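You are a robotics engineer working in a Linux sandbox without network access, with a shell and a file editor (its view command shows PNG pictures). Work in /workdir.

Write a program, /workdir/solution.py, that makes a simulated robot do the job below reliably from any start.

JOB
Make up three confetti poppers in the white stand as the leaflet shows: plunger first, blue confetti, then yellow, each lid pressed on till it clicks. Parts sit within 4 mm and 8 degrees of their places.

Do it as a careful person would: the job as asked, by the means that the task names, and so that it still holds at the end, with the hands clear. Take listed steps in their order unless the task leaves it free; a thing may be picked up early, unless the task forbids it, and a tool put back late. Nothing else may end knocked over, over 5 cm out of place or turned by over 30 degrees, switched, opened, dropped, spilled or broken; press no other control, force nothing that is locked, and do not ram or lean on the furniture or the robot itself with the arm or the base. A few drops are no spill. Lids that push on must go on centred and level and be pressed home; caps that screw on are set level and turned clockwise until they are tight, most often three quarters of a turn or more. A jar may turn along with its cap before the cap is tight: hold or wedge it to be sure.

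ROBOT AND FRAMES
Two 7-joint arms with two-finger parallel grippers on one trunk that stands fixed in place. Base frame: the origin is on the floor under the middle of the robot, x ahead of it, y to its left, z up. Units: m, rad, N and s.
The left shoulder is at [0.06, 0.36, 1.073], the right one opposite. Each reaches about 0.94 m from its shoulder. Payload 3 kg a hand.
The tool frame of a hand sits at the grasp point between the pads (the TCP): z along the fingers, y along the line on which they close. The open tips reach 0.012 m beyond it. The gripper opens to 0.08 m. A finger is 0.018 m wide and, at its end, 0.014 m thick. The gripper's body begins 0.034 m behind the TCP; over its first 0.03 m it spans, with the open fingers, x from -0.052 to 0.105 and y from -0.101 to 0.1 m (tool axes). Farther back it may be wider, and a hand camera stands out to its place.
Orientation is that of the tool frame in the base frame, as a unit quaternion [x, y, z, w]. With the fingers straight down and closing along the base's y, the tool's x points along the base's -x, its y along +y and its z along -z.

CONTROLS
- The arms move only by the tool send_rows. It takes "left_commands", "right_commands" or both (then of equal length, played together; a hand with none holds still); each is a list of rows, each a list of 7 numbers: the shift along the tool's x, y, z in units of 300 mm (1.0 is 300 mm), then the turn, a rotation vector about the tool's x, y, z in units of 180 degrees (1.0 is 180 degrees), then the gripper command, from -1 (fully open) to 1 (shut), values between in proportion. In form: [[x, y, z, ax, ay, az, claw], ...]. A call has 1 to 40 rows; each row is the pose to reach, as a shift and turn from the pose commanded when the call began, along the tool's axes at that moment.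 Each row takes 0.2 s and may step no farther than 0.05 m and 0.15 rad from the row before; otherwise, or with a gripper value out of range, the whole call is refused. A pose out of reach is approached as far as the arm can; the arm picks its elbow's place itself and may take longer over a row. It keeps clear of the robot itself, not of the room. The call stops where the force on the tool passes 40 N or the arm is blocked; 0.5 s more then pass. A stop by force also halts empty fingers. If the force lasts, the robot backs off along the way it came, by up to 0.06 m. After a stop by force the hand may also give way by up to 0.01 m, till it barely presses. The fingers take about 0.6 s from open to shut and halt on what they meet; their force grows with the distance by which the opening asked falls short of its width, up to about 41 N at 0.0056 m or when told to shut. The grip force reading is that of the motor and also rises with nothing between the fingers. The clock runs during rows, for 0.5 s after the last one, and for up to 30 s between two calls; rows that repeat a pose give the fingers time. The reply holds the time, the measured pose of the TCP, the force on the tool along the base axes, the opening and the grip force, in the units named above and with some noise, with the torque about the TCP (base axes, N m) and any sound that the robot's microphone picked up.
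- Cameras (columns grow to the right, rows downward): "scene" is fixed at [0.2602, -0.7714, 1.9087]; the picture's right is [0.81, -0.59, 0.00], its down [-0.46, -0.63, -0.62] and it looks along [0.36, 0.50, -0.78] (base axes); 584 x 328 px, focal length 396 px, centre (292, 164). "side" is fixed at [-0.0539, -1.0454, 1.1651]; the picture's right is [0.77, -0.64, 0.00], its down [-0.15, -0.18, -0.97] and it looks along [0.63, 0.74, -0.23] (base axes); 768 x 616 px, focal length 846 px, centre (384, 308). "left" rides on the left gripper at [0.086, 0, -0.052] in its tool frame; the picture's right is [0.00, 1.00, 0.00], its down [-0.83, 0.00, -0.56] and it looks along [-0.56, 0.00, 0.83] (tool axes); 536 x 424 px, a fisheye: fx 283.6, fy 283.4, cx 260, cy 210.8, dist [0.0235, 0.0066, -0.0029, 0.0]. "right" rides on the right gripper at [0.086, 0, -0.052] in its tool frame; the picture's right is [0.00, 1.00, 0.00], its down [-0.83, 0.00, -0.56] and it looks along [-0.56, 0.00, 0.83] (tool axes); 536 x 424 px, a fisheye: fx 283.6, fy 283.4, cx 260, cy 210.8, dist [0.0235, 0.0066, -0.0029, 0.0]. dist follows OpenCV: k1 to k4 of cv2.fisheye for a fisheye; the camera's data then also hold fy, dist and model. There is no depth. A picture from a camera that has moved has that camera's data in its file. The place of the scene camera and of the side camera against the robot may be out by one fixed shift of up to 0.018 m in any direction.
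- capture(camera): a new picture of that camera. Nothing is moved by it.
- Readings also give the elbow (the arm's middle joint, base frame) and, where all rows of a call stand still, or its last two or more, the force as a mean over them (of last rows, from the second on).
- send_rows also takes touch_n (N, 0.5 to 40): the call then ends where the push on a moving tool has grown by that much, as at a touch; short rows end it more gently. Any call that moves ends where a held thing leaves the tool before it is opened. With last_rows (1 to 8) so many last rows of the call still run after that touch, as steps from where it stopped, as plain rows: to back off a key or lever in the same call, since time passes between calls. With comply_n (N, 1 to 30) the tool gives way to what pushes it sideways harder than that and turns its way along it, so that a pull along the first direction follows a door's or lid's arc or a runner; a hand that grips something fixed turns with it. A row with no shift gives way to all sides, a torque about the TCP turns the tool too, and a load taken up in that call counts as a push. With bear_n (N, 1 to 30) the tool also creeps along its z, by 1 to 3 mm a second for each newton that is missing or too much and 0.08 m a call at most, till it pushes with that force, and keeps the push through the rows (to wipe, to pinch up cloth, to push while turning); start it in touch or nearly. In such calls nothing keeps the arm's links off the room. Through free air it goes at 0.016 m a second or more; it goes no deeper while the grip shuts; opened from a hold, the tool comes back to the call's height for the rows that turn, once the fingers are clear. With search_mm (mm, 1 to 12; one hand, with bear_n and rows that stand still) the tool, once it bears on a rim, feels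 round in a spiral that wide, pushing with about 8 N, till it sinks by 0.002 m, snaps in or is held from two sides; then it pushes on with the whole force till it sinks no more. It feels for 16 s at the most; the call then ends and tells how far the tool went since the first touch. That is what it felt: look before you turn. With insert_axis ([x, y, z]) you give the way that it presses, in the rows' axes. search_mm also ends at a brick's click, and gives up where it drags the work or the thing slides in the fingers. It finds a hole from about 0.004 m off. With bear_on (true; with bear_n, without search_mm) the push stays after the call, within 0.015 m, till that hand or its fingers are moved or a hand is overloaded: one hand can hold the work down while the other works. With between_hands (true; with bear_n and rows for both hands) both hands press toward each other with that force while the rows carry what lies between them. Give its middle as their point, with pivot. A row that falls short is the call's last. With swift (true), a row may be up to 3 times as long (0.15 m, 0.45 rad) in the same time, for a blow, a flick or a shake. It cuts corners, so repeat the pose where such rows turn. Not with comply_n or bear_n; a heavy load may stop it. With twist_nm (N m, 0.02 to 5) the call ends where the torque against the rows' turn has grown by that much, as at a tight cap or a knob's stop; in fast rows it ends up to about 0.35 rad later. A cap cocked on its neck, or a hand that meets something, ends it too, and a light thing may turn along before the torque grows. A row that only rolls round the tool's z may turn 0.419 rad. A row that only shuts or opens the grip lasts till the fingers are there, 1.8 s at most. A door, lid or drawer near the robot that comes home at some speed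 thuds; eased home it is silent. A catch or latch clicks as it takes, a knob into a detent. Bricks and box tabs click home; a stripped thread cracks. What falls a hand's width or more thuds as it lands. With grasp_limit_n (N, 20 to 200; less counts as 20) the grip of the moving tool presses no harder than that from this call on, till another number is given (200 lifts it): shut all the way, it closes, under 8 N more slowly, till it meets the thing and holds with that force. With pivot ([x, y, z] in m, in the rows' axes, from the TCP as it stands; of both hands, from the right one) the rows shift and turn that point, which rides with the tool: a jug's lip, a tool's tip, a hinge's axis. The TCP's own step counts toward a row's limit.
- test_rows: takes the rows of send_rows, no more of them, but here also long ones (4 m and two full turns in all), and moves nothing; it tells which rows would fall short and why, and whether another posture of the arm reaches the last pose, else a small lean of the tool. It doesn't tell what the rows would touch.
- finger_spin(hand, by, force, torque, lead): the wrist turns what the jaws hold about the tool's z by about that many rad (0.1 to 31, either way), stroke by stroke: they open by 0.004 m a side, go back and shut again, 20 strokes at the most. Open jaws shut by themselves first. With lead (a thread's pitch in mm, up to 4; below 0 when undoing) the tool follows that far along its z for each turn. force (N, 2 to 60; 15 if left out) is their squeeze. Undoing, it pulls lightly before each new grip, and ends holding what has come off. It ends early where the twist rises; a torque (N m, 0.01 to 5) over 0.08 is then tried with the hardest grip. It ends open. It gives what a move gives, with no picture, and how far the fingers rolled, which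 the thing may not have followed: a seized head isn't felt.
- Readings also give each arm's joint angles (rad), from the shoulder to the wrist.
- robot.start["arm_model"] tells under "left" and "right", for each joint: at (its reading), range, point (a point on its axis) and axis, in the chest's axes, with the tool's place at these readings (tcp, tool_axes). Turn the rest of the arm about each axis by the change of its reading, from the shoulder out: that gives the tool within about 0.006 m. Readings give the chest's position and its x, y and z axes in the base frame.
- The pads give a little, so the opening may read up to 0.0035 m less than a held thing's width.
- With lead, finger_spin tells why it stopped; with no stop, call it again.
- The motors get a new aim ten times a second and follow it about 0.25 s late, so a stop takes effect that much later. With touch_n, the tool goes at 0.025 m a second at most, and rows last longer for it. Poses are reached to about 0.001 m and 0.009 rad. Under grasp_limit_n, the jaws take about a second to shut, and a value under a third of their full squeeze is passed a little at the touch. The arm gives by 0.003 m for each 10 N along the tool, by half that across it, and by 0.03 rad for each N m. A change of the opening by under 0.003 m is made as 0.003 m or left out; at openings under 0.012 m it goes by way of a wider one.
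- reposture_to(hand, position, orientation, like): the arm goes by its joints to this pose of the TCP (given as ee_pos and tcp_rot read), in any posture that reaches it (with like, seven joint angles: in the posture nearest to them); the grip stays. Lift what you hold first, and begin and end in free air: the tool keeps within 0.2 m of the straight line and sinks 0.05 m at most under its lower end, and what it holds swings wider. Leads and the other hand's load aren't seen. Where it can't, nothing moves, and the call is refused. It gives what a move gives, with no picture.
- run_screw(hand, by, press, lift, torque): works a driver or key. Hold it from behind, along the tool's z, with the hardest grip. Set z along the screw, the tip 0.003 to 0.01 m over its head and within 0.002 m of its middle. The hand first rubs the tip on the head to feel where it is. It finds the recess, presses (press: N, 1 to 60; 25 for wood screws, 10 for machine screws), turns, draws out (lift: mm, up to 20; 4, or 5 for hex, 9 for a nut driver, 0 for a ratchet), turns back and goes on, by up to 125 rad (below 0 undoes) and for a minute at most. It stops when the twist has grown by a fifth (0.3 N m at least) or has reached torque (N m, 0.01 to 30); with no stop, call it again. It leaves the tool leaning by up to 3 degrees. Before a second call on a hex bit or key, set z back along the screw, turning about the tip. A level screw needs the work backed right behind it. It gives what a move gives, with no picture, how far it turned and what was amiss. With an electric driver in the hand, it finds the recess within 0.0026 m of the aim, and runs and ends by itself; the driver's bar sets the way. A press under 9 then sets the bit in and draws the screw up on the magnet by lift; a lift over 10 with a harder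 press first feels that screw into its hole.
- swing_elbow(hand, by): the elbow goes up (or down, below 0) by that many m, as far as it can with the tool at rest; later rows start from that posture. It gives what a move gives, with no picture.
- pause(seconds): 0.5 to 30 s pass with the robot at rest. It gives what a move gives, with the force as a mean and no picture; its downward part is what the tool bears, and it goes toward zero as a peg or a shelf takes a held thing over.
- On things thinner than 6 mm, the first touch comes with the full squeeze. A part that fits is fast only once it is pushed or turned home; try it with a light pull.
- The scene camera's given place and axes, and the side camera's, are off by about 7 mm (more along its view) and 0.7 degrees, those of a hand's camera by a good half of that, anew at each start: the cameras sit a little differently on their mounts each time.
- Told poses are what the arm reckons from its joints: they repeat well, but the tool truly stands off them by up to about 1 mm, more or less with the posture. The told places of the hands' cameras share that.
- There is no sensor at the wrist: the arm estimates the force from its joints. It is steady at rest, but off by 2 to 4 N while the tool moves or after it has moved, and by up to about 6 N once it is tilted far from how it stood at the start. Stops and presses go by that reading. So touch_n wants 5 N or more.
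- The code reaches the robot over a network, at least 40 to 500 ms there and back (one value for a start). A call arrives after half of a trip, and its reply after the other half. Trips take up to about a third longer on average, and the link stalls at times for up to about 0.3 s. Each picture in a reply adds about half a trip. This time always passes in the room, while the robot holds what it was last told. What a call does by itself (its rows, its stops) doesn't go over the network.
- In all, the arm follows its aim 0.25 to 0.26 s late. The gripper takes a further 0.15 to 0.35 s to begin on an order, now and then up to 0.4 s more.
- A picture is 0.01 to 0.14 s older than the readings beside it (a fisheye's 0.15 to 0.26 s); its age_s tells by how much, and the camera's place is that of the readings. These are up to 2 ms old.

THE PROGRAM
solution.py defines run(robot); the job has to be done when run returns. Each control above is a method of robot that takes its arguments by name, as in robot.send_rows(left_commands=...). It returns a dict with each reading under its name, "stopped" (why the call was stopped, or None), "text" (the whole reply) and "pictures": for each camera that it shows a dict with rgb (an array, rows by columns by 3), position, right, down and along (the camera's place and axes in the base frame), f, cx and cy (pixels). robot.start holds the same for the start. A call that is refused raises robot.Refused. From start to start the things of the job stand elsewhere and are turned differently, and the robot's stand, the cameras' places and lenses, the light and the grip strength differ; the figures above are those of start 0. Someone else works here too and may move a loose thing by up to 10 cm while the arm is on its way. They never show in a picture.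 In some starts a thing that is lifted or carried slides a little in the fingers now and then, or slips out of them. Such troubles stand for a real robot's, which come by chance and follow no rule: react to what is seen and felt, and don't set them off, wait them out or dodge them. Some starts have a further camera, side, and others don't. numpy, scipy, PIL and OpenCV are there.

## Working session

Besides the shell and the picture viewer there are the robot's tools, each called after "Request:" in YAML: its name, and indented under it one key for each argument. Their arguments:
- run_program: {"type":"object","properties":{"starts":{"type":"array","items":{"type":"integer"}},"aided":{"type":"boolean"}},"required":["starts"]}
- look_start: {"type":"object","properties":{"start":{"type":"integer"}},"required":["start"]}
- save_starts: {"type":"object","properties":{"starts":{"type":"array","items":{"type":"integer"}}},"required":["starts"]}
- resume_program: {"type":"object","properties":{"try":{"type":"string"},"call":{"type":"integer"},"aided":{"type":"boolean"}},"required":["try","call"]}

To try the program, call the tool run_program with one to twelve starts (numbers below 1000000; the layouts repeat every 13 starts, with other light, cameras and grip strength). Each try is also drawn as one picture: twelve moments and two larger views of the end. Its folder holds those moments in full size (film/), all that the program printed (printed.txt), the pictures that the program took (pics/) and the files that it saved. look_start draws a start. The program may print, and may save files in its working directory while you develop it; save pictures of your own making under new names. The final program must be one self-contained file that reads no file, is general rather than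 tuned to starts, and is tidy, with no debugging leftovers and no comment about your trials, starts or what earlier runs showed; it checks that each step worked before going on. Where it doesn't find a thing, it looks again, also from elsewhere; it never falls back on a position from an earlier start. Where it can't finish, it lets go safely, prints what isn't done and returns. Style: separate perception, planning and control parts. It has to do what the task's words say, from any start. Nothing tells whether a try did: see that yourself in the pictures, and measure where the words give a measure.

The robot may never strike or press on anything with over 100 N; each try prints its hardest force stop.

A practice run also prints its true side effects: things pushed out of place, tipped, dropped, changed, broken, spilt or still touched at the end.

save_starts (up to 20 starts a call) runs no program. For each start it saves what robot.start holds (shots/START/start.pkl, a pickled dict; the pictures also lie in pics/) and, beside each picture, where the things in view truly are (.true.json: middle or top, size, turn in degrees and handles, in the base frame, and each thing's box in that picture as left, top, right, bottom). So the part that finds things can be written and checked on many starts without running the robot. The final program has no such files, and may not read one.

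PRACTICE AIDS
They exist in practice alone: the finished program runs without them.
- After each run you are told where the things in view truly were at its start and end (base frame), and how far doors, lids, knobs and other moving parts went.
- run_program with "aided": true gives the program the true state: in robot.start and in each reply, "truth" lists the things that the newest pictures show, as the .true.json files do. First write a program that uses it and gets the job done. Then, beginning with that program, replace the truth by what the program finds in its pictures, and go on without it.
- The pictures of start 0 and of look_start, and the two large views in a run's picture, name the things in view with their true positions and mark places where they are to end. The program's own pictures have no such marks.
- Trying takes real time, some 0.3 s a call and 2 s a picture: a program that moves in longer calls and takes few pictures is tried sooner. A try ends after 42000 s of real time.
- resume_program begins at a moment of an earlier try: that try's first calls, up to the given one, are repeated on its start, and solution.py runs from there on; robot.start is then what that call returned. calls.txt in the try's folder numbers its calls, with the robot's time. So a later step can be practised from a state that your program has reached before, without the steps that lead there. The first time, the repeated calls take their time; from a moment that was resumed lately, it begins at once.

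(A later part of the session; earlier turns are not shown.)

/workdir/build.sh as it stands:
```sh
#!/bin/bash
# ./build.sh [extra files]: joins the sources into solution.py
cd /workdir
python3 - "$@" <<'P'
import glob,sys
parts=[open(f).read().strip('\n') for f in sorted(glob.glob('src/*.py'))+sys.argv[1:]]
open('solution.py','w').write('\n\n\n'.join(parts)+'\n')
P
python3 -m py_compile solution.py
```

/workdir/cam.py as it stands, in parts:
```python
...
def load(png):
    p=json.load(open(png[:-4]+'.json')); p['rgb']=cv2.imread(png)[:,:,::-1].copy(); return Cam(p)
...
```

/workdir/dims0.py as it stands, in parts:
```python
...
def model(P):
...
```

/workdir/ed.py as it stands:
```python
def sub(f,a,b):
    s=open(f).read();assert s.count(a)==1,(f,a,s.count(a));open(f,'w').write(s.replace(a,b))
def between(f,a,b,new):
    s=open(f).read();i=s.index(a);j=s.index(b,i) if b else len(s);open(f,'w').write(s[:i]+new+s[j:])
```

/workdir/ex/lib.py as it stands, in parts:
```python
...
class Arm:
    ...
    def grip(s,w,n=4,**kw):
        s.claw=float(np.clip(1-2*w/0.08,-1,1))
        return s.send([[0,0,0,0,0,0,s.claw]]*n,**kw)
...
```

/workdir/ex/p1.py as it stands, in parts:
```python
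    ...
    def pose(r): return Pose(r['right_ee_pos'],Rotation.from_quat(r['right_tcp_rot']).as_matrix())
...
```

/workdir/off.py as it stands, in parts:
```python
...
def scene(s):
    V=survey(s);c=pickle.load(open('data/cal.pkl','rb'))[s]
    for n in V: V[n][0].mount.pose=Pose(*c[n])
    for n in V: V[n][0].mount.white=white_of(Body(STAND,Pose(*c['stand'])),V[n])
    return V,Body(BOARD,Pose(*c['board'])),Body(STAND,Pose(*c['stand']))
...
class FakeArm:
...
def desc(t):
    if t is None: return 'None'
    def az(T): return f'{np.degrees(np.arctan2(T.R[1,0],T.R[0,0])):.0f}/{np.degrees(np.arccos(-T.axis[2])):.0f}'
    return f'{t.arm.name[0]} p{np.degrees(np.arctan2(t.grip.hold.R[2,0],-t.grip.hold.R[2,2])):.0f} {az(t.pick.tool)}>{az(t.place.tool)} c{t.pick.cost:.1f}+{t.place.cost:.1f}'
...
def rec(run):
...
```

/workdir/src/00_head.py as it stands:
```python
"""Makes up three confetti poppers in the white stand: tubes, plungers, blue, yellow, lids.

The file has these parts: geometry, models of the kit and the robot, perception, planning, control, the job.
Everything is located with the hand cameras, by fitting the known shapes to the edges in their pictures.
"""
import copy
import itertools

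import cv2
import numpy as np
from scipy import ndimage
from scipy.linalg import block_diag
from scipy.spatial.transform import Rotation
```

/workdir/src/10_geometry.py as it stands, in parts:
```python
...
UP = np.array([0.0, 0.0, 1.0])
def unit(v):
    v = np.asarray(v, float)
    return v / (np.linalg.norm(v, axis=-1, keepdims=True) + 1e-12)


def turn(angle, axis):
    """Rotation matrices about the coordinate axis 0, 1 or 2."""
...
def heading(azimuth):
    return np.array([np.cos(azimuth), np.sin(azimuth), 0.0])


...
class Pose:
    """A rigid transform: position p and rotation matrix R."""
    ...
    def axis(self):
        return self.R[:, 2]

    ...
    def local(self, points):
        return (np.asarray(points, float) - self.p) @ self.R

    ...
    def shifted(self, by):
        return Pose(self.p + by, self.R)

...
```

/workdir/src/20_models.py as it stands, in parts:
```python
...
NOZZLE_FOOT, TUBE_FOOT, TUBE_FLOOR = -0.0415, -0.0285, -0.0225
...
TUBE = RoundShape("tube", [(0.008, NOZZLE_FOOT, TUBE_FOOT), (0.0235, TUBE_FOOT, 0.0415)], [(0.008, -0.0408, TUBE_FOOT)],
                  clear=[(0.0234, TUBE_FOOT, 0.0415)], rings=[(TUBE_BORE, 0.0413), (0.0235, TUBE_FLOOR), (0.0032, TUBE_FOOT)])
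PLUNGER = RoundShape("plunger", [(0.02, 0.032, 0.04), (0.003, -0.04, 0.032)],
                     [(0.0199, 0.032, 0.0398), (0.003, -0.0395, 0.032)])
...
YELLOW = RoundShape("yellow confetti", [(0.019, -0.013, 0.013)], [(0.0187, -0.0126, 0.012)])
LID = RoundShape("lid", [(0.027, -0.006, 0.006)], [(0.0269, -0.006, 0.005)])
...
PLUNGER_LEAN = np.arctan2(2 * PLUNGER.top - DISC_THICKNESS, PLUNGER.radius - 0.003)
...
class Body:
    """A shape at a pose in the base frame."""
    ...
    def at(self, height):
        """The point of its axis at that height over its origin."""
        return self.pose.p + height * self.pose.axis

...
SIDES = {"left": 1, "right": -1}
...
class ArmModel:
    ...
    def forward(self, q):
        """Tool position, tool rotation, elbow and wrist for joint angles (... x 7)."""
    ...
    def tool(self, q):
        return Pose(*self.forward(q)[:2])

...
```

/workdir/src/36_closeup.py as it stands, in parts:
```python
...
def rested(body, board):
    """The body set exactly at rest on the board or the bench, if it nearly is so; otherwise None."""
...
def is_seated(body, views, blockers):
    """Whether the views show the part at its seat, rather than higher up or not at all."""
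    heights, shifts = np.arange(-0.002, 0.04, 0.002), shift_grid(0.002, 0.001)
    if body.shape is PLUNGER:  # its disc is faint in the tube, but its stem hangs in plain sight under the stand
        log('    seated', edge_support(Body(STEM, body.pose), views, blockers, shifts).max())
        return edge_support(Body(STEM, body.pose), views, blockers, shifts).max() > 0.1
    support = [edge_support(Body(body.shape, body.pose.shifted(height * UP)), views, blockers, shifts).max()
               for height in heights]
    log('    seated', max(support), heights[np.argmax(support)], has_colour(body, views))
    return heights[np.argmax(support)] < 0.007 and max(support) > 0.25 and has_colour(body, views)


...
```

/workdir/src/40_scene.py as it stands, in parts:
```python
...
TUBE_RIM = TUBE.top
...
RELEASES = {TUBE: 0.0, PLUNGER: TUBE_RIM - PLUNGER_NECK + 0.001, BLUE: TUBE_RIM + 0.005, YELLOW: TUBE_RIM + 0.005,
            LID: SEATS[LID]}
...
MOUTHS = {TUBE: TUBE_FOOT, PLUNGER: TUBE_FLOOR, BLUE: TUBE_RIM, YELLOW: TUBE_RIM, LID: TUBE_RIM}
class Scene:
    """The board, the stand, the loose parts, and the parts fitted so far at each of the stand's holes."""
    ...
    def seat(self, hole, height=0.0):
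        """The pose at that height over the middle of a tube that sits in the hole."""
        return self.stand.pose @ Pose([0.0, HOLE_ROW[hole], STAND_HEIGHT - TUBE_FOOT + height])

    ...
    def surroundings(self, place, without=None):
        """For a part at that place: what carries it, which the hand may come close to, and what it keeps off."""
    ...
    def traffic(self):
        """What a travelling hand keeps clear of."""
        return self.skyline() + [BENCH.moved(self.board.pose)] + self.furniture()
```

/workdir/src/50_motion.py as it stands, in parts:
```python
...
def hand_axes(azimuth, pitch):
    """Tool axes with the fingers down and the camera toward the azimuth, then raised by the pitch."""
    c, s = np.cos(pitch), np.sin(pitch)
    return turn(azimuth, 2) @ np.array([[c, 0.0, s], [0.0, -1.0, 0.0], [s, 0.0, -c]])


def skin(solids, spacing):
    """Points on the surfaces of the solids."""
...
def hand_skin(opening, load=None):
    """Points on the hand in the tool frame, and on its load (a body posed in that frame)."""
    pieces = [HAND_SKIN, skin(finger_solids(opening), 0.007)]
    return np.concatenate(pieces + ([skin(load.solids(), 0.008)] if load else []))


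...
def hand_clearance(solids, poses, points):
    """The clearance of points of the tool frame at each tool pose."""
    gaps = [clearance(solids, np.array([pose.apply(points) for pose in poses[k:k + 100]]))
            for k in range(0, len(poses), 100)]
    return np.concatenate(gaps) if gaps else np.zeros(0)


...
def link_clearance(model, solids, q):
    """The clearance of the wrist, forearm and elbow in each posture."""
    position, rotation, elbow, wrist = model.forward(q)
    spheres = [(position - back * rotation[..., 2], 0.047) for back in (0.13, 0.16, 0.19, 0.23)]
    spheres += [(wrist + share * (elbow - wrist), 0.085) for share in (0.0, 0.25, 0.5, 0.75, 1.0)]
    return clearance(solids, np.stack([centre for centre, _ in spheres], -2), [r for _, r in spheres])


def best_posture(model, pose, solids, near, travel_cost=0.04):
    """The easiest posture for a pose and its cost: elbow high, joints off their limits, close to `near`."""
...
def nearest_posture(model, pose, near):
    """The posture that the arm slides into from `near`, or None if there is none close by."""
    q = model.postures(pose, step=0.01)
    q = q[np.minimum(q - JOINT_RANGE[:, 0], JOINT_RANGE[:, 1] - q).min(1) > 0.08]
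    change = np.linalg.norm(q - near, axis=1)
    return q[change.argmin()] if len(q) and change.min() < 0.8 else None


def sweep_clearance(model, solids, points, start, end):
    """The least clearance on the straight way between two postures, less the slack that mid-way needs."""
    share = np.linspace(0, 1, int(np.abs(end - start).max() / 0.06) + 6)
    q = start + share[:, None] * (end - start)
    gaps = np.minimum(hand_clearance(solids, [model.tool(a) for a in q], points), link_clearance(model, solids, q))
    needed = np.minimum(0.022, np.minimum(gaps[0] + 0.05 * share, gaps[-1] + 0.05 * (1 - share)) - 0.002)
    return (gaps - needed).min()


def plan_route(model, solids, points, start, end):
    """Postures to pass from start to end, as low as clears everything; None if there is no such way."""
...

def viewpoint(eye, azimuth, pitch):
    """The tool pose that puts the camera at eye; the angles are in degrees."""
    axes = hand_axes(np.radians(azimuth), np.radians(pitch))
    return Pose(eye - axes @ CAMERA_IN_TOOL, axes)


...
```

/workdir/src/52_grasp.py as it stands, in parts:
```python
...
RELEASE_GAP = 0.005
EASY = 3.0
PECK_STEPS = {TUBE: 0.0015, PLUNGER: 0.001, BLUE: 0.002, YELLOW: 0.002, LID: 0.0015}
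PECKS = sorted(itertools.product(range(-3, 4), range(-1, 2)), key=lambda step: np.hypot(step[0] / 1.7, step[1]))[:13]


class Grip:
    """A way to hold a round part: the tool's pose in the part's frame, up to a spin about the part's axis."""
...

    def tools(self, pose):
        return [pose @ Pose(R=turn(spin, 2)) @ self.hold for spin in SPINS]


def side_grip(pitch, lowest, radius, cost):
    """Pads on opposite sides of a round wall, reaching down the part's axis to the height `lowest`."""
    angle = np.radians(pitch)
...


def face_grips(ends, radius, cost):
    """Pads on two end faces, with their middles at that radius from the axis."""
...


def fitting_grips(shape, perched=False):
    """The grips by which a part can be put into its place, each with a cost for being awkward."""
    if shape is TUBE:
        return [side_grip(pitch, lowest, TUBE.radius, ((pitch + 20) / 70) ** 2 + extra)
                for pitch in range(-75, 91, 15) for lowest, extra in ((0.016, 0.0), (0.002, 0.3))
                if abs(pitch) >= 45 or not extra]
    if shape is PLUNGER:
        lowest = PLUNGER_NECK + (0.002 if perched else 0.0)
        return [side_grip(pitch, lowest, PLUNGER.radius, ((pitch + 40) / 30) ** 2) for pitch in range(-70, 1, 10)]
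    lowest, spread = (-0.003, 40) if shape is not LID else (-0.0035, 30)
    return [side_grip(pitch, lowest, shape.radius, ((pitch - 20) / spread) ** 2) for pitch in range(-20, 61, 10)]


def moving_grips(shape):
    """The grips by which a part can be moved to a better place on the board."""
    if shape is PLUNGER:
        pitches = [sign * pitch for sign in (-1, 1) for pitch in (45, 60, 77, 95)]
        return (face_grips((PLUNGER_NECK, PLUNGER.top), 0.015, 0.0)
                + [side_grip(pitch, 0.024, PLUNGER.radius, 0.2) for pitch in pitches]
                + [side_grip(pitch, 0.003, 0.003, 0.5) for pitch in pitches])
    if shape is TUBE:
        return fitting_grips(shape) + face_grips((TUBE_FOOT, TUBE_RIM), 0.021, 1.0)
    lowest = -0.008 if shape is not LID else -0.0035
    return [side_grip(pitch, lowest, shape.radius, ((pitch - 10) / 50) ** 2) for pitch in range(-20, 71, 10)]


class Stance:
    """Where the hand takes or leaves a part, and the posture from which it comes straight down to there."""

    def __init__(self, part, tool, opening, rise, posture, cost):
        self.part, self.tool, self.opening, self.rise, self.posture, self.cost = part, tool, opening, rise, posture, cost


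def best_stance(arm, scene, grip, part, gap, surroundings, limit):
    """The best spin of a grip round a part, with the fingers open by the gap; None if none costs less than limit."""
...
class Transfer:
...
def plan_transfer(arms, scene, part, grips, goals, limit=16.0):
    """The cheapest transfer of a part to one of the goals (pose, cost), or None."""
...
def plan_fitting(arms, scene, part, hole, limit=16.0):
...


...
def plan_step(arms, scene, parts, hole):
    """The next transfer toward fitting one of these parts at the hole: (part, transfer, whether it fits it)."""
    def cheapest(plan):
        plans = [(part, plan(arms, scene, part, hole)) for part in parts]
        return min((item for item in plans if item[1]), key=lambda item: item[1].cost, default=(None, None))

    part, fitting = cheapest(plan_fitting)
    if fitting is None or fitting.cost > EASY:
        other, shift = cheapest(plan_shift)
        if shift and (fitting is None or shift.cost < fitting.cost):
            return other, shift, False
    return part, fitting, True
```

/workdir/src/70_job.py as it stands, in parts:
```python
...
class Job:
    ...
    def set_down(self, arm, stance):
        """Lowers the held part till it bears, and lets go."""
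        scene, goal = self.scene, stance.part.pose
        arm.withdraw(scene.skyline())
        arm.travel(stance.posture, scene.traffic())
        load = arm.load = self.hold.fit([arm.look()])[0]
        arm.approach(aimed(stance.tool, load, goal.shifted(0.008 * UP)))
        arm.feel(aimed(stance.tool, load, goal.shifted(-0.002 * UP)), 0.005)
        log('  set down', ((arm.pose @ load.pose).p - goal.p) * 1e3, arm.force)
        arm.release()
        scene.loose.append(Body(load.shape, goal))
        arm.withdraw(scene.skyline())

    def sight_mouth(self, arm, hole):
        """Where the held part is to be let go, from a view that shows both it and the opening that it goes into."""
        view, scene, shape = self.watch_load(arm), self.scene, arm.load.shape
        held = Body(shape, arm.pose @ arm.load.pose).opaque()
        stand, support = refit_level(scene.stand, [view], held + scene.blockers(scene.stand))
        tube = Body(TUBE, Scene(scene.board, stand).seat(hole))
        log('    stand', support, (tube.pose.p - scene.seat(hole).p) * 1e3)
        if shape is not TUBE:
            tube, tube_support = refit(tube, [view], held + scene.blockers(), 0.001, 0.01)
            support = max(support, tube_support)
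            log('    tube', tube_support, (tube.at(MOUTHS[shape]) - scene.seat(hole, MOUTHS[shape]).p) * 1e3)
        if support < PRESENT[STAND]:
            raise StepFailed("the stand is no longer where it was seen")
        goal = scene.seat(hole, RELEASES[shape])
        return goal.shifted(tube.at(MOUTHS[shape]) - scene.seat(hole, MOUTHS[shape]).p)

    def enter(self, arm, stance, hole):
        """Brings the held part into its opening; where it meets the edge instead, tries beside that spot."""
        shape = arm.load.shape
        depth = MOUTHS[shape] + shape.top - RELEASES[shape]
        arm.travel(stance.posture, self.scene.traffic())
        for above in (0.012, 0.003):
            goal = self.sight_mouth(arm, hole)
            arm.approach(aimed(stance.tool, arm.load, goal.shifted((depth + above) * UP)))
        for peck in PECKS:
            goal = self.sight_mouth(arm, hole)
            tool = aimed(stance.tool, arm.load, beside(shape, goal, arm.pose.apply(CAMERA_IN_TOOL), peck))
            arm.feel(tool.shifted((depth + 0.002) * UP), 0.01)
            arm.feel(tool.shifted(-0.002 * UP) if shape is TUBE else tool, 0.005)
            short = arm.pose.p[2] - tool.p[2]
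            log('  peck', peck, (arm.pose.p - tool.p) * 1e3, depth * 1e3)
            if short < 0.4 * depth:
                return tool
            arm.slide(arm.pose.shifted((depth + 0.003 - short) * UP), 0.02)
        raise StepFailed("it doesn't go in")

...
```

```bash
cd /workdir && for d in runs/009*/ runs/01[12]*/; do awk -v d=$(basename $d) '/==/{s=$3;n++} /gripped/{g++;split($1,a,"/");c=a[2]} /FAILED it left/{split($1,a,"/");printf "%s: drop of %s at grip %d, %d calls after;",d,s,g,a[2]-c;f=1} f&&/ found /&&!/\[\]/{print $0;f=0} /FAILED it is no longer/{printf "%s: moved %s at transfer %d\n",d,s,n}' $d/log.txt; done | awk '{$1=$1};1' | cut -c1-170
```

```text
009_start13: drop of blue at grip 11, 3 calls after; 91/505 found blue confetti ['[120.6 -182.7 13.0]3']
009_start14: drop of yellow at grip 15, 2 calls after;168/878 found yellow confetti ['[99.9 -370.7 15.1]2']
009_start16: drop of tube at grip 2, 3 calls after; 39/181 found tube ['[-130.5 353.2 23.4]90', '[93.2 510.1 14.7]90']
011_start18: moved tube at transfer 1
011_start19: moved tube at transfer 1
011_start19: moved blue at transfer 17
011_start19: moved blue at transfer 18
011_start20: drop of blue at grip 9, 3 calls after;199/940 found blue confetti ['[21.3 -315.4 12.8]2']
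011_start21: moved tube at transfer 4
012_start23: drop of plunger at grip 7, 5 calls after; 71/404 found plunger ['[-184.1 14.0 33.9]155']
012_start24: moved plunger at transfer 5
012_start25: moved tube at transfer 1
012_start26: drop of plunger at grip 6, 6 calls after; 80/425 found plunger ['[-47.7 45.8 11.8]77']
012_start32: moved tube at transfer 1
012_start33: drop of yellow at grip 13, 4 calls after;112/672 found yellow confetti ['[-9.0 -349.2 19.0]89']
```

```bash
cd /workdir && export OMP_NUM_THREADS=1 && cat >> off.py <<'E'
def state(run,k):
    "scene and arms as they were at view k"
    R=rec(run);st=pickle.load(open('shots/0/start.pkl','rb'));arms=[FakeArm(n,st) for n in SIDES];sc=R[k].scene
    for a in arms:
        a.joints=best_posture(a.model,Pose([0.42,0.45*a.model.side,1.08],hand_axes(np.pi,0.0)),[],a.joints)[0]
        if a.name==R.raw[k]['arm']: a.joints=R.raw[k]['joints']
    return R,sc,arms
E
cat > t_x.py <<'E'
from off import *
R,sc,arms=state('012_start32',107)
part,t,f=plan_step(arms,sc,[p for p in sc.loose if p.shape is YELLOW],0);print(desc(t),sc.board.pose.local(part.pose.p),t.pick.rise)
a=t.arm;pts=hand_skin(0.08);S=sc.traffic();print(a.joints,t.pick.posture)
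for i,s in enumerate(S): print(i,np.round([hand_clearance([s],[a.model.tool(q)],pts)[0] for q in (a.joints,t.pick.posture)],3),np.round(link_clearance(a.model,[s],np.array([a.joints,t.pick.posture])),3),end=' | ')
q=np.linspace(a.joints,t.pick.posture,15);print();print(np.minimum(hand_clearance(S,[a.model.tool(x) for x in q],pts),link_clearance(a.model,S,q)))
print(a.model.forward(q)[0][::2])
print(plan_route(a.model,S,pts,a.joints,t.pick.posture))
E
python3 t_x.py
```

```text
r p50 -10/47>30/50 c1.7+0.6 [ 0.1579 -0.4301  0.0129] 0.10499999999999998
[ 0.407  0.862  0.171  1.143 -0.124  0.799 -3.185] [ 0.0501  0.9972 -0.1542  1.3224 -0.6953  0.0227 -2.257 ]
0 [0.05 0.02] [0.05 0.05] | 1 [0.05 0.05] [0.05 0.05] | 2 [0.05 0.05] [0.05 0.05] | 3 [0.05 0.05] [0.05 0.05] | 4 [0.05 0.05] [0.05 0.05] | 5 [0.05 0.05] [0.05 0.05] | 6 [0.05 0.05] [0.05 0.05] | 7 [0.05 0.05] [0.05 0.05] | 8 [0.05 0.05] [0.05 0.05] | 9 [0.05 0.01] [0.05 0.05] | 10 [0.05 0.05] [0.05 0.05] | 
[0.05   0.0451 0.0369 0.0289 0.0251 0.0398 0.033  0.0449 0.05   0.0481 0.0426 0.0319 0.0292 0.0115 0.01  ]
[[ 0.7787  0.0536  0.9693]
 [ 0.8207 -0.0078  0.9544]
 [ 0.8544 -0.07    0.9413]
 [ 0.8799 -0.1318  0.9292]
 [ 0.8975 -0.1924  0.9174]
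 [ 0.9075 -0.2509  0.9053]
 [ 0.9101 -0.307   0.8923]
 [ 0.9056 -0.3603  0.8781]]
None
```

```bash
cd /workdir && export OMP_NUM_THREADS=1 && python3 - <<'E'
from ed import *
sub('src/00_head.py','import itertools','import heapq\nimport itertools')
between('src/50_motion.py','def sweep_clearance','def viewpoint','''def posture_clearance(model, solids, points, q):
    return np.minimum(hand_clearance(solids, [model.tool(a) for a in q], points), link_clearance(model, solids, q))


def is_clear(model, solids, points, start, end):
    """Whether the straight way between two postures is clear, with more slack in its middle than at its ends."""
    share = np.linspace(0, 1, int(np.abs(end - start).max() / 0.06) + 6)
    gaps = posture_clearance(model, solids, points, start + share[:, None] * (end - start))
    return (gaps >= np.minimum(0.022, np.minimum(gaps[0] + 0.05 * share, gaps[-1] + 0.05 * (1 - share)) - 0.002)).all()


def detours(model, solids, points, q):
    """Postures in the clear that have the tool above or beside its place in this one."""
    tool = model.tool(q)
    inward = unit((model.shoulder - tool.p) * [1, 1, 0])
    moves = [lift * (UP + 0.3 * inward) for lift in (0.03, 0.06, 0.1, 0.15, 0.2)]
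    moves += [0.04 * (UP + heading(k * np.pi / 2)) for k in range(4)]
    postures = [nearest_posture(model, tool.shifted(move), q) for move in moves]
    return [a for a in postures if a is not None and posture_clearance(model, solids, points, a[None])[0] > 0.012]


def plan_route(model, solids, points, start, end):
    """The postures to pass on the shortest clear way from start to end; None if there is no such way."""
    if is_clear(model, solids, points, start, end):
        return [end]
    nodes = np.array([start, end] + [a for q in (start, (start + end) / 2, end) for a in detours(model, solids, points, q)])
    lengths = np.linalg.norm(nodes[:, None] - nodes, axis=2) + 0.2
    queue, reached = [(0.0, 0.0, [0])], set()
    while queue:
        _, spent, way = heapq.heappop(queue)
        here = way[-1]
        if here in reached or (here and not is_clear(model, solids, points, nodes[way[-2]], nodes[here])):
            continue
        if here == 1:
            return list(nodes[way[1:]])
        reached.add(here)
        for k in set(range(len(nodes))) - reached:
            heapq.heappush(queue, (spent + lengths[here, k] + lengths[k, 1], spent + lengths[here, k], way + [k]))
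    return None


''')
f='src/52_grasp.py'
sub(f,'''        pitches = [sign * pitch for sign in (-1, 1) for pitch in (45, 60, 77, 95)]
''','''        pitches = [sign * pitch for sign in (-1, 1) for pitch in (45, 60, 77, 95)]
        from_tip = [sign * pitch for sign in (-1, 1) for pitch in (115, 125, 135)]
''')
sub(f,'''                + [side_grip(pitch, 0.003, 0.003, 0.5) for pitch in pitches])''','''                + [side_grip(pitch, 0.003, 0.003, 0.5) for pitch in pitches]
                + [side_grip(pitch, -0.014, 0.003, 1.0) for pitch in from_tip])''')
E
./build.sh; tail -3 t_x.py | head -1 >/dev/null; python3 t_x.py | tail -3; sed -n '/^def resting_poses/,/^def beside/p' src/52_grasp.py
```

```text
 [ 0.9101 -0.307   0.8923]
 [ 0.9056 -0.3603  0.8781]]
None
def resting_poses(shape, board):
    """Poses in which a part lies or stands at rest on the open part of the board, in front of the stand."""
    if shape is PLUNGER:
        stances = [(PLUNGER_LEAN, azimuth) for azimuth in np.radians([180, 140, 100])]
    else:
        stances = [(0.0, 0.0)] + [(np.pi / 2, azimuth) for azimuth in np.radians([180, 140]) if shape is TUBE]
    poses = []
    for (tilt, azimuth), x, y in itertools.product(stances, (-0.10, -0.07), np.arange(-0.15, 0.13, 0.03)):
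        pose = Pose([x, y, 0.0], turn(azimuth, 2) @ turn(tilt, 1))
        poses.append(board.pose @ pose.shifted(-Body(shape, pose).lowest() * UP))
    return poses


def plan_shift(arms, scene, part, hole):
    """A transfer to a place on the board from which the part can be fitted easily, or None."""
    obstacles, here, goals = scene.surroundings(part, without=part)[1], part.pose, []
    poses = resting_poses(part.shape, scene.board)
    room = hand_clearance(obstacles, poses, skin(part.shape.solids, 0.01))
    handy = [pose for pose, gap in zip(poses, room) if gap > max(0.02, room.max() - 0.02)]
    for part.pose in handy[::max(1, len(handy) // 8)]:
        fitting = plan_fitting(arms, scene, part, hole, EASY + 2.0)
        if fitting:
            goals.append((part.pose, fitting.cost))
    part.pose = here
    return plan_transfer(arms, scene, part, moving_grips(part.shape), sorted(goals, key=lambda goal: goal[1])[:4])


def beside(shape, goal, eye, peck):
```

```bash
cd /workdir && export OMP_NUM_THREADS=1 && cat >> t_x.py <<'E'
e=t.pick.posture
for d in detours(a.model,S,pts,e):
    sh=np.linspace(0,1,8);print((a.model.tool(d).p-a.model.tool(e).p).round(2),(d-e).round(2),(posture_clearance(a.model,S,pts,d+sh[:,None]*(e-d))*1e3).round(0))
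print(np.linalg.norm(a.model.forward(e)[3]-a.model.shoulder))
E
python3 t_x.py | tail -n +14
```

```text
[-0.04  0.    0.15] [-0.07 -0.41  0.12  0.31  0.03  0.11 -0.12] [20. 11.  6.  6.  6.  6.  8. 10.]
[-0.06  0.    0.2 ] [-0.1  -0.52  0.17  0.37  0.09  0.17 -0.2 ] [34. 20.  8.  2.  2.  3.  6. 10.]
[-0.    0.04  0.04] [ 0.05 -0.08  0.01  0.03  0.    0.07  0.02] [25. 20. 16. 13. 12. 11. 10. 10.]
[-0.04 -0.    0.04] [ 0.08 -0.19 -0.1   0.25 -0.04 -0.07  0.07] [16. 12. 12. 12. 12. 12. 11. 10.]
0.6551307183983837
```

```bash
cd /workdir && export OMP_NUM_THREADS=1 && python3 - <<'E'
from ed import *
between('src/50_motion.py','    share = np.linspace(0, 1, int(np.abs(end','def detours','''    angle = np.abs(end - start).max()
    share = np.linspace(0, 1, int(angle / 0.06) + 6)
    gaps = posture_clearance(model, solids, points, start + share[:, None] * (end - start))
    slack = 0.05 * min(angle, 1.0) * share
    return (gaps >= np.minimum(0.022, np.minimum(gaps[0] + slack, gaps[-1] + slack[::-1]) - 0.002)).all()


''')
E
./build.sh; sed -i '/^e=t.pick/,$d' t_x.py; time python3 t_x.py | tail -2
```

```text
 [ 0.9056 -0.3603  0.8781]]
[array([ 0.1048,  0.916 , -0.1446,  1.3544, -0.6935,  0.0952, -2.237 ]), array([ 0.0501,  0.9972, -0.1542,  1.3224, -0.6953,  0.0227, -2.257 ])]
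real	0m0.564s
user	0m0.527s
sys	0m0.039s
```

```bash
cd /workdir && export OMP_NUM_THREADS=1 && python3 - <<'E'
from ed import *
f='src/52_grasp.py'
between(f,'def resting_poses','def beside','''def open_places(scene, part, stances):
    """Poses with room round them, on the board in front of the stand, for a part at these tilts and azimuths."""
    poses = []
    for (tilt, azimuth), x, y in itertools.product(stances, (-0.10, -0.07), np.arange(-0.15, 0.13, 0.03)):
        pose = Pose([x, y, 0.0], turn(np.radians(azimuth), 2) @ turn(tilt, 1))
        poses.append(scene.board.pose @ pose.shifted(-Body(part.shape, pose).lowest() * UP))
    room = hand_clearance(scene.surroundings(part, without=part)[1], poses, skin(part.shape.solids, 0.01))
    return [pose for pose, gap in zip(poses, room) if gap > max(0.015, room.max() - 0.02)]


def plan_shift(arms, scene, part, hole):
    """A transfer to a place on the board from which the part can be fitted easily, or None."""
    here, goals, places = part.pose, [], open_places(scene, part, HANDY_STANCES.get(part.shape, [(0.0, 0)]))
    for part.pose in places[::max(1, len(places) // 8)]:
        fitting = plan_fitting(arms, scene, part, hole, EASY + 2.0)
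        if fitting:
            goals.append((part.pose, fitting.cost))
    part.pose = here
    return plan_transfer(arms, scene, part, moving_grips(part.shape), sorted(goals, key=lambda goal: goal[1])[:4])


def plan_laying(arms, scene, part, hole):
    """A transfer that only lays the part on its side in the open, for one that stands on its head or lies badly."""
    goals = []
    for tilt, azimuth in itertools.product(LAYING_TILTS.get(part.shape, [np.pi / 2]), range(0, 360, 45)):
        places = open_places(scene, part, [(tilt, azimuth)])
        goals += [(pose.shifted(lift * UP), 200 * lift) for pose in places[::max(1, len(places) // 2)] for lift in (0.0, 0.008)]
    return plan_transfer(arms, scene, part, moving_grips(part.shape), goals)


''')
sub(f,'''    return part, fitting, True''','''    return (part, fitting, True) if fitting else (*cheapest(plan_laying), False)''')
sub(f,'''EASY = 3.0
''','''EASY = 3.0
HANDY_STANCES = {PLUNGER: [(PLUNGER_LEAN, 180), (PLUNGER_LEAN, 140), (PLUNGER_LEAN, 100)],
                 TUBE: [(0.0, 0), (np.pi / 2, 180), (np.pi / 2, 140)]}
LAYING_TILTS = {PLUNGER: [PLUNGER_LEAN, np.radians(98)]}
''')
sub(f,'''    def tools(self, pose):''','''    def reversed(self):
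        """The same grip from the other end of the part."""
        return Grip(Pose(R=turn(np.pi, 0)) @ self.hold, self.width, self.cost + 1.0)

    def tools(self, pose):''')
between(f,'''    if shape is TUBE:
        return fitting_grips(shape) + face''','class Stance','''    if shape is TUBE:
        return (fitting_grips(shape) + face_grips((TUBE_FOOT, TUBE_RIM), 0.021, 1.0)
                + [side_grip(pitch, -0.005, TUBE.radius, 0.0).reversed() for pitch in (-60, -45, 45, 60)])
    lowest = -0.008 if shape is not LID else -0.0035
    grips = [side_grip(pitch, lowest, shape.radius, ((pitch - 10) / 50) ** 2) for pitch in (-25, *range(-20, 71, 10))]
    return grips + [grip.reversed() for grip in grips]


''')
f='src/70_job.py'
sub(f,'''        scene.loose.append(Body(load.shape, goal))
''','''        scene.loose.append(Body(load.shape, goal))
        self.upset = rested(scene.loose[-1], scene.board) is None
''')
sub(f,'if short < 0.4 * depth:','if short < 0.6 * depth:')
sub(f,'''        tube = Body(TUBE, Scene(scene.board, stand).seat(hole))
        log('    stand', support, (tube.pose.p - scene.seat(hole).p) * 1e3)
''','''        tube = Body(TUBE, Scene(scene.board, stand).seat(hole))
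        mouths = [tube.at(MOUTHS[shape])]
        log('    stand', support, (tube.pose.p - scene.seat(hole).p) * 1e3)
''')
sub(f,'''            support = max(support, tube_support)
''','''            support = max(support, tube_support)
            mouths.append(tube.at(MOUTHS[shape]))
''')
sub(f,'goal.shifted(tube.at(MOUTHS[shape]) - scene','goal.shifted(np.mean(mouths, 0) - scene')
sub('src/36_closeup.py','heights[np.argmax(support)] < 0.007','heights[np.argmax(support)] < 0.009')
E
./build.sh; cat > t_x.py <<'E'
from off import *
R,sc,arms=state('012_start23',80)
def show(sc,part):
    t0=time.time();p,t,f=plan_step(arms,sc,[part],2);print(part.shape.name,desc(t),f,t and (sc.board.pose.local(t.place.part.pose.p).round(3),round(np.degrees(np.arccos(t.place.part.pose.axis[2])))),round(time.time()-t0,1));return t,f
part=[p for p in sc.loose if p.shape is PLUNGER][0];show(sc,part);sc.loose.remove(part)
for S,xy in ((PLUNGER,(-0.1,0.2)),(PLUNGER,(0.03,0.3)),(PLUNGER,(0.1,0.5)),(TUBE,(-0.1,0.2)),(LID,(-0.1,0.0)),(LID,(0.0,-0.36)),(LID,(0.1,-0.36))):
    P=Pose([*xy,0],turn(np.pi,1));part=Body(S,sc.board.pose@P.shifted(-Body(S,P).lowest()*UP));sc.loose.append(part)
    for _ in range(3):
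        t,f=show(sc,part)
        if f or not t or S is PLUNGER: break
        part.pose=t.place.part.pose;part.pose=part.pose.shifted((sc.board.pose.p[2]-part.lowest())*UP)
    sc.loose.remove(part)
E
python3 t_x.py
```

```text
plunger r p-125 119/57>-174/29 c0.5+0.5 False (array([-0.1  , -0.12 ,  0.025]), 98) 6.2
plunger l p-115 10/65>131/19 c0.9+0.5 False (array([-0.1  ,  0.03 ,  0.025]), 98) 4.3
plunger l p-135 -50/45>180/37 c1.4+0.8 False (array([-0.1  , -0.12 ,  0.025]), 98) 2.7
plunger l p-115 -20/65>131/19 c0.8+0.5 False (array([-0.1  ,  0.03 ,  0.025]), 98) 3.1
tube l p-120 10/60>129/31 c0.7+0.6 False (array([-0.1  ,  0.03 ,  0.024]), 90) 6.8
tube l p180 45/20>-90/20 c0.6+0.6 False (array([-0.1  ,  0.12 ,  0.024]), 90) 6.4
tube l p-30 -17/61>120/30 c0.5+0.6 True (array([0.05 , 0.086, 0.11 ]), 0) 0.4
lid l p155 140/25>-20/65 c0.6+0.6 False (array([-0.1  ,  0.12 ,  0.027]), 90) 12.8
lid l p155 -20/65>-20/65 c0.6+0.6 False (array([-0.1  ,  0.12 ,  0.027]), 90) 10.7
lid l p155 -20/65>-20/65 c0.6+0.6 False (array([-0.1  ,  0.12 ,  0.027]), 90) 10.7
lid r p160 -110/20>-0/70 c0.8+0.8 False (array([-0.1  , -0.12 ,  0.027]), 90) 11.2
lid r p155 20/65>20/65 c0.6+0.6 False (array([-0.1  , -0.12 ,  0.027]), 90) 11.2
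lid r p155 20/65>20/65 c0.6+0.6 False (array([-0.1  , -0.12 ,  0.027]), 90) 11.2
lid r p160 -120/20>-0/70 c1.2+0.8 False (array([-0.1  , -0.12 ,  0.027]), 90) 11.2
lid r p155 20/65>20/65 c0.6+0.6 False (array([-0.1  , -0.12 ,  0.027]), 90) 11.2
lid r p155 20/65>20/65 c0.6+0.6 False (array([-0.1  , -0.12 ,  0.027]), 90) 11.2
```

```bash
cd /workdir && export OMP_NUM_THREADS=1 && cat > t_y.py <<'E'
from off import *
R,sc,arms=state('012_start23',80)
for az in (0,45,90,180,315):
    P=Pose([-0.1,0.0,0],turn(np.radians(az),2)@turn(np.pi/2,1));part=Body(LID,sc.board.pose@P.shifted(-Body(LID,P).lowest()*UP))
    for pitch in (60,70):
        g=side_grip(pitch,-0.0035,LID.radius,0);gr,ob=sc.surroundings(part)
        T=min(g.tools(part.pose),key=lambda t:t.axis[2])
        s=[best_stance(a,sc,g,part,0.008,(gr,ob),16) for a in arms]
        goal=Body(LID,sc.seat(2,RELEASES[LID]));p=[best_stance(a,sc,g,goal,0.005,sc.surroundings(goal),16) for a in arms]
        print(az,pitch,hand_clearance(gr,[T],hand_skin(0.07)).round(4),hand_clearance(ob,[T],hand_skin(0.07)).round(4),[x and round(x.cost,1) for x in s+p])
E
python3 t_y.py
```

```text
0 60 [0.007] [-0.0051] [None, None, np.float64(0.6), np.float64(1.1)]
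0 70 [0.0155] [-0.0057] [None, None, np.float64(0.6), np.float64(1.2)]
45 60 [0.007] [-0.0104] [None, None, np.float64(0.6), np.float64(1.1)]
45 70 [0.0155] [-0.0012] [np.float64(4.9), np.float64(5.2), np.float64(0.6), np.float64(1.2)]
90 60 [0.007] [0.0031] [np.float64(7.3), None, np.float64(0.6), np.float64(1.1)]
90 70 [0.0155] [0.003] [np.float64(7.1), np.float64(8.2), np.float64(0.6), np.float64(1.2)]
180 60 [0.0147] [0.0034] [np.float64(6.4), np.float64(6.4), np.float64(0.6), np.float64(1.1)]
180 70 [0.0155] [0.0023] [None, None, np.float64(0.6), np.float64(1.2)]
315 60 [0.007] [-0.0114] [None, None, np.float64(0.6), np.float64(1.1)]
315 70 [0.0155] [-0.0012] [np.float64(4.4), np.float64(4.3), np.float64(0.6), np.float64(1.2)]
```

```bash
cd /workdir && export OMP_NUM_THREADS=1 && python3 - <<'E'
from ed import *
f='src/52_grasp.py'
sub(f,'''    poses = []
    for (tilt, azimuth), x, y in itertools.product(stances, (-0.10, -0.07), np.arange(-0.15, 0.13, 0.03)):
''','''    poses, front = [], max(part.shape.radius, part.shape.top) - 0.143
    for (tilt, azimuth), x, y in itertools.product(stances, (front, front + 0.03), np.arange(-0.15, 0.13, 0.03)):
''')
between(f,'def plan_shift','def beside','''def fitting_cost(arms, scene, part, pose, hole):
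    """What it would cost to fit the part if it lay at that pose; AWKWARD at most."""
    here, part.pose = part.pose, pose
    fitting = plan_fitting(arms, scene, part, hole, AWKWARD)
    part.pose = here
    return fitting.cost if fitting else AWKWARD


def plan_shift(arms, scene, part, hole):
    """A transfer to a place on the board from which the part can be fitted easily, or None."""
    places = open_places(scene, part, HANDY_STANCES.get(part.shape, [(0.0, 0)]))
    goals = [(pose, fitting_cost(arms, scene, part, pose, hole)) for pose in places[::max(1, len(places) // 8)]]
    goals = sorted((goal for goal in goals if goal[1] < AWKWARD), key=lambda goal: goal[1])
    return plan_transfer(arms, scene, part, moving_grips(part.shape), goals[:4])


def plan_laying(arms, scene, part, hole):
    """A transfer that only lays the part on its side in the open, for one that stands on its head or lies badly."""
    goals = []
    for stance in itertools.product(LAYING_TILTS.get(part.shape, [np.pi / 2]), range(0, 360, 45)):
        places = open_places(scene, part, [stance])
        for pose in places[::max(1, len(places) // 2)]:
            cost = fitting_cost(arms, scene, part, pose, hole)
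            goals += [(pose, cost), (pose.shifted(0.008 * UP), cost + 1.5)]
    return plan_transfer(arms, scene, part, moving_grips(part.shape), sorted(goals, key=lambda goal: goal[1]))


''')
sub(f,'EASY = 3.0\n','EASY, AWKWARD = 3.0, 6.0\n')
sub(f,'for pitch in range(-20, 61, 10)]','for pitch in range(-20, 71, 10)]')
E
./build.sh; python3 t_x.py
```

```text
plunger l p115 -77/90>-144/26 c0.6+0.6 False (array([-0.103,  0.09 ,  0.025]), 98) 12.2
plunger r p-115 -0/65>-41/20 c1.2+0.7 False (array([-0.103, -0.09 ,  0.025]), 98) 10.1
plunger l p-135 -50/45>171/38 c1.4+0.8 False (array([-0.103, -0.12 ,  0.025]), 98) 8.6
plunger l p-115 -20/65>-77/33 c0.8+0.9 False (array([-0.103, -0.09 ,  0.025]), 98) 9.2
tube r p135 180/45>100/46 c1.1+1.0 False (array([-0.101, -0.09 ,  0.023]), 90) 11.7
tube l p-45 -100/46>120/45 c0.8+0.6 True (array([0.05 , 0.086, 0.11 ]), 0) 0.4
lid r p160 -160/20>-71/70 c0.6+0.7 False (array([-0.116, -0.15 ,  0.035]), 90) 11.6
lid r p60 -39/31>-10/60 c0.8+1.1 True (array([0.05 , 0.086, 0.149]), 0) 6.4
lid r p160 -110/20>-71/70 c0.8+0.7 False (array([-0.116, -0.15 ,  0.035]), 90) 10.1
lid r p60 -39/31>-10/60 c0.8+1.1 True (array([0.05 , 0.086, 0.149]), 0) 6.5
lid r p160 -120/20>-71/70 c1.2+0.7 False (array([-0.116, -0.15 ,  0.035]), 90) 9.8
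lid r p60 -39/31>-10/60 c0.8+1.1 True (array([0.05 , 0.086, 0.149]), 0) 6.5
```

```bash
cd /workdir && cat build.sh && wc -l src/*.py ex/*.py && ls
```

```text
#!/bin/bash
# ./build.sh [extra files]: joins the sources into solution.py
cd /workdir
python3 - "$@" <<'P'
import glob,sys
parts=[open(f).read().strip('\n') for f in sorted(glob.glob('src/*.py'))+sys.argv[1:]]
open('solution.py','w').write('\n\n\n'.join(parts)+'\n')
P
python3 -m py_compile solution.py
    15 src/00_head.py
   149 src/10_geometry.py
   166 src/20_models.py
   177 src/30_vision.py
    81 src/32_fixtures.py
   151 src/34_parts.py
    97 src/36_closeup.py
    73 src/40_scene.py
   156 src/50_motion.py
   196 src/52_grasp.py
   158 src/60_control.py
   350 src/70_job.py
    39 ex/dev.py
    21 ex/e1.py
    25 ex/e2.py
    36 ex/kin.py
    42 ex/lib.py
    17 ex/p1.py
    14 ex/p2.py
    16 ex/survey.py
     7 ex/x1.py
  1986 total
__pycache__
brief.sh
build.sh
cam.py
data
dims0.py
dims1.py
dims2.py
ed.py
ex
kin0.py
mont.py
off.py
pics
runs
seatset.py
shots
solution.py
src
start0
t_board.py
t_cal.py
t_det.py
t_det7.py
t_hold.py
t_pick.py
t_plan.py
t_ref.py
t_sl.py
t_v.py
t_ver.py
t_x.py
t_y.py
tabl.py
v
vcam.py
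```

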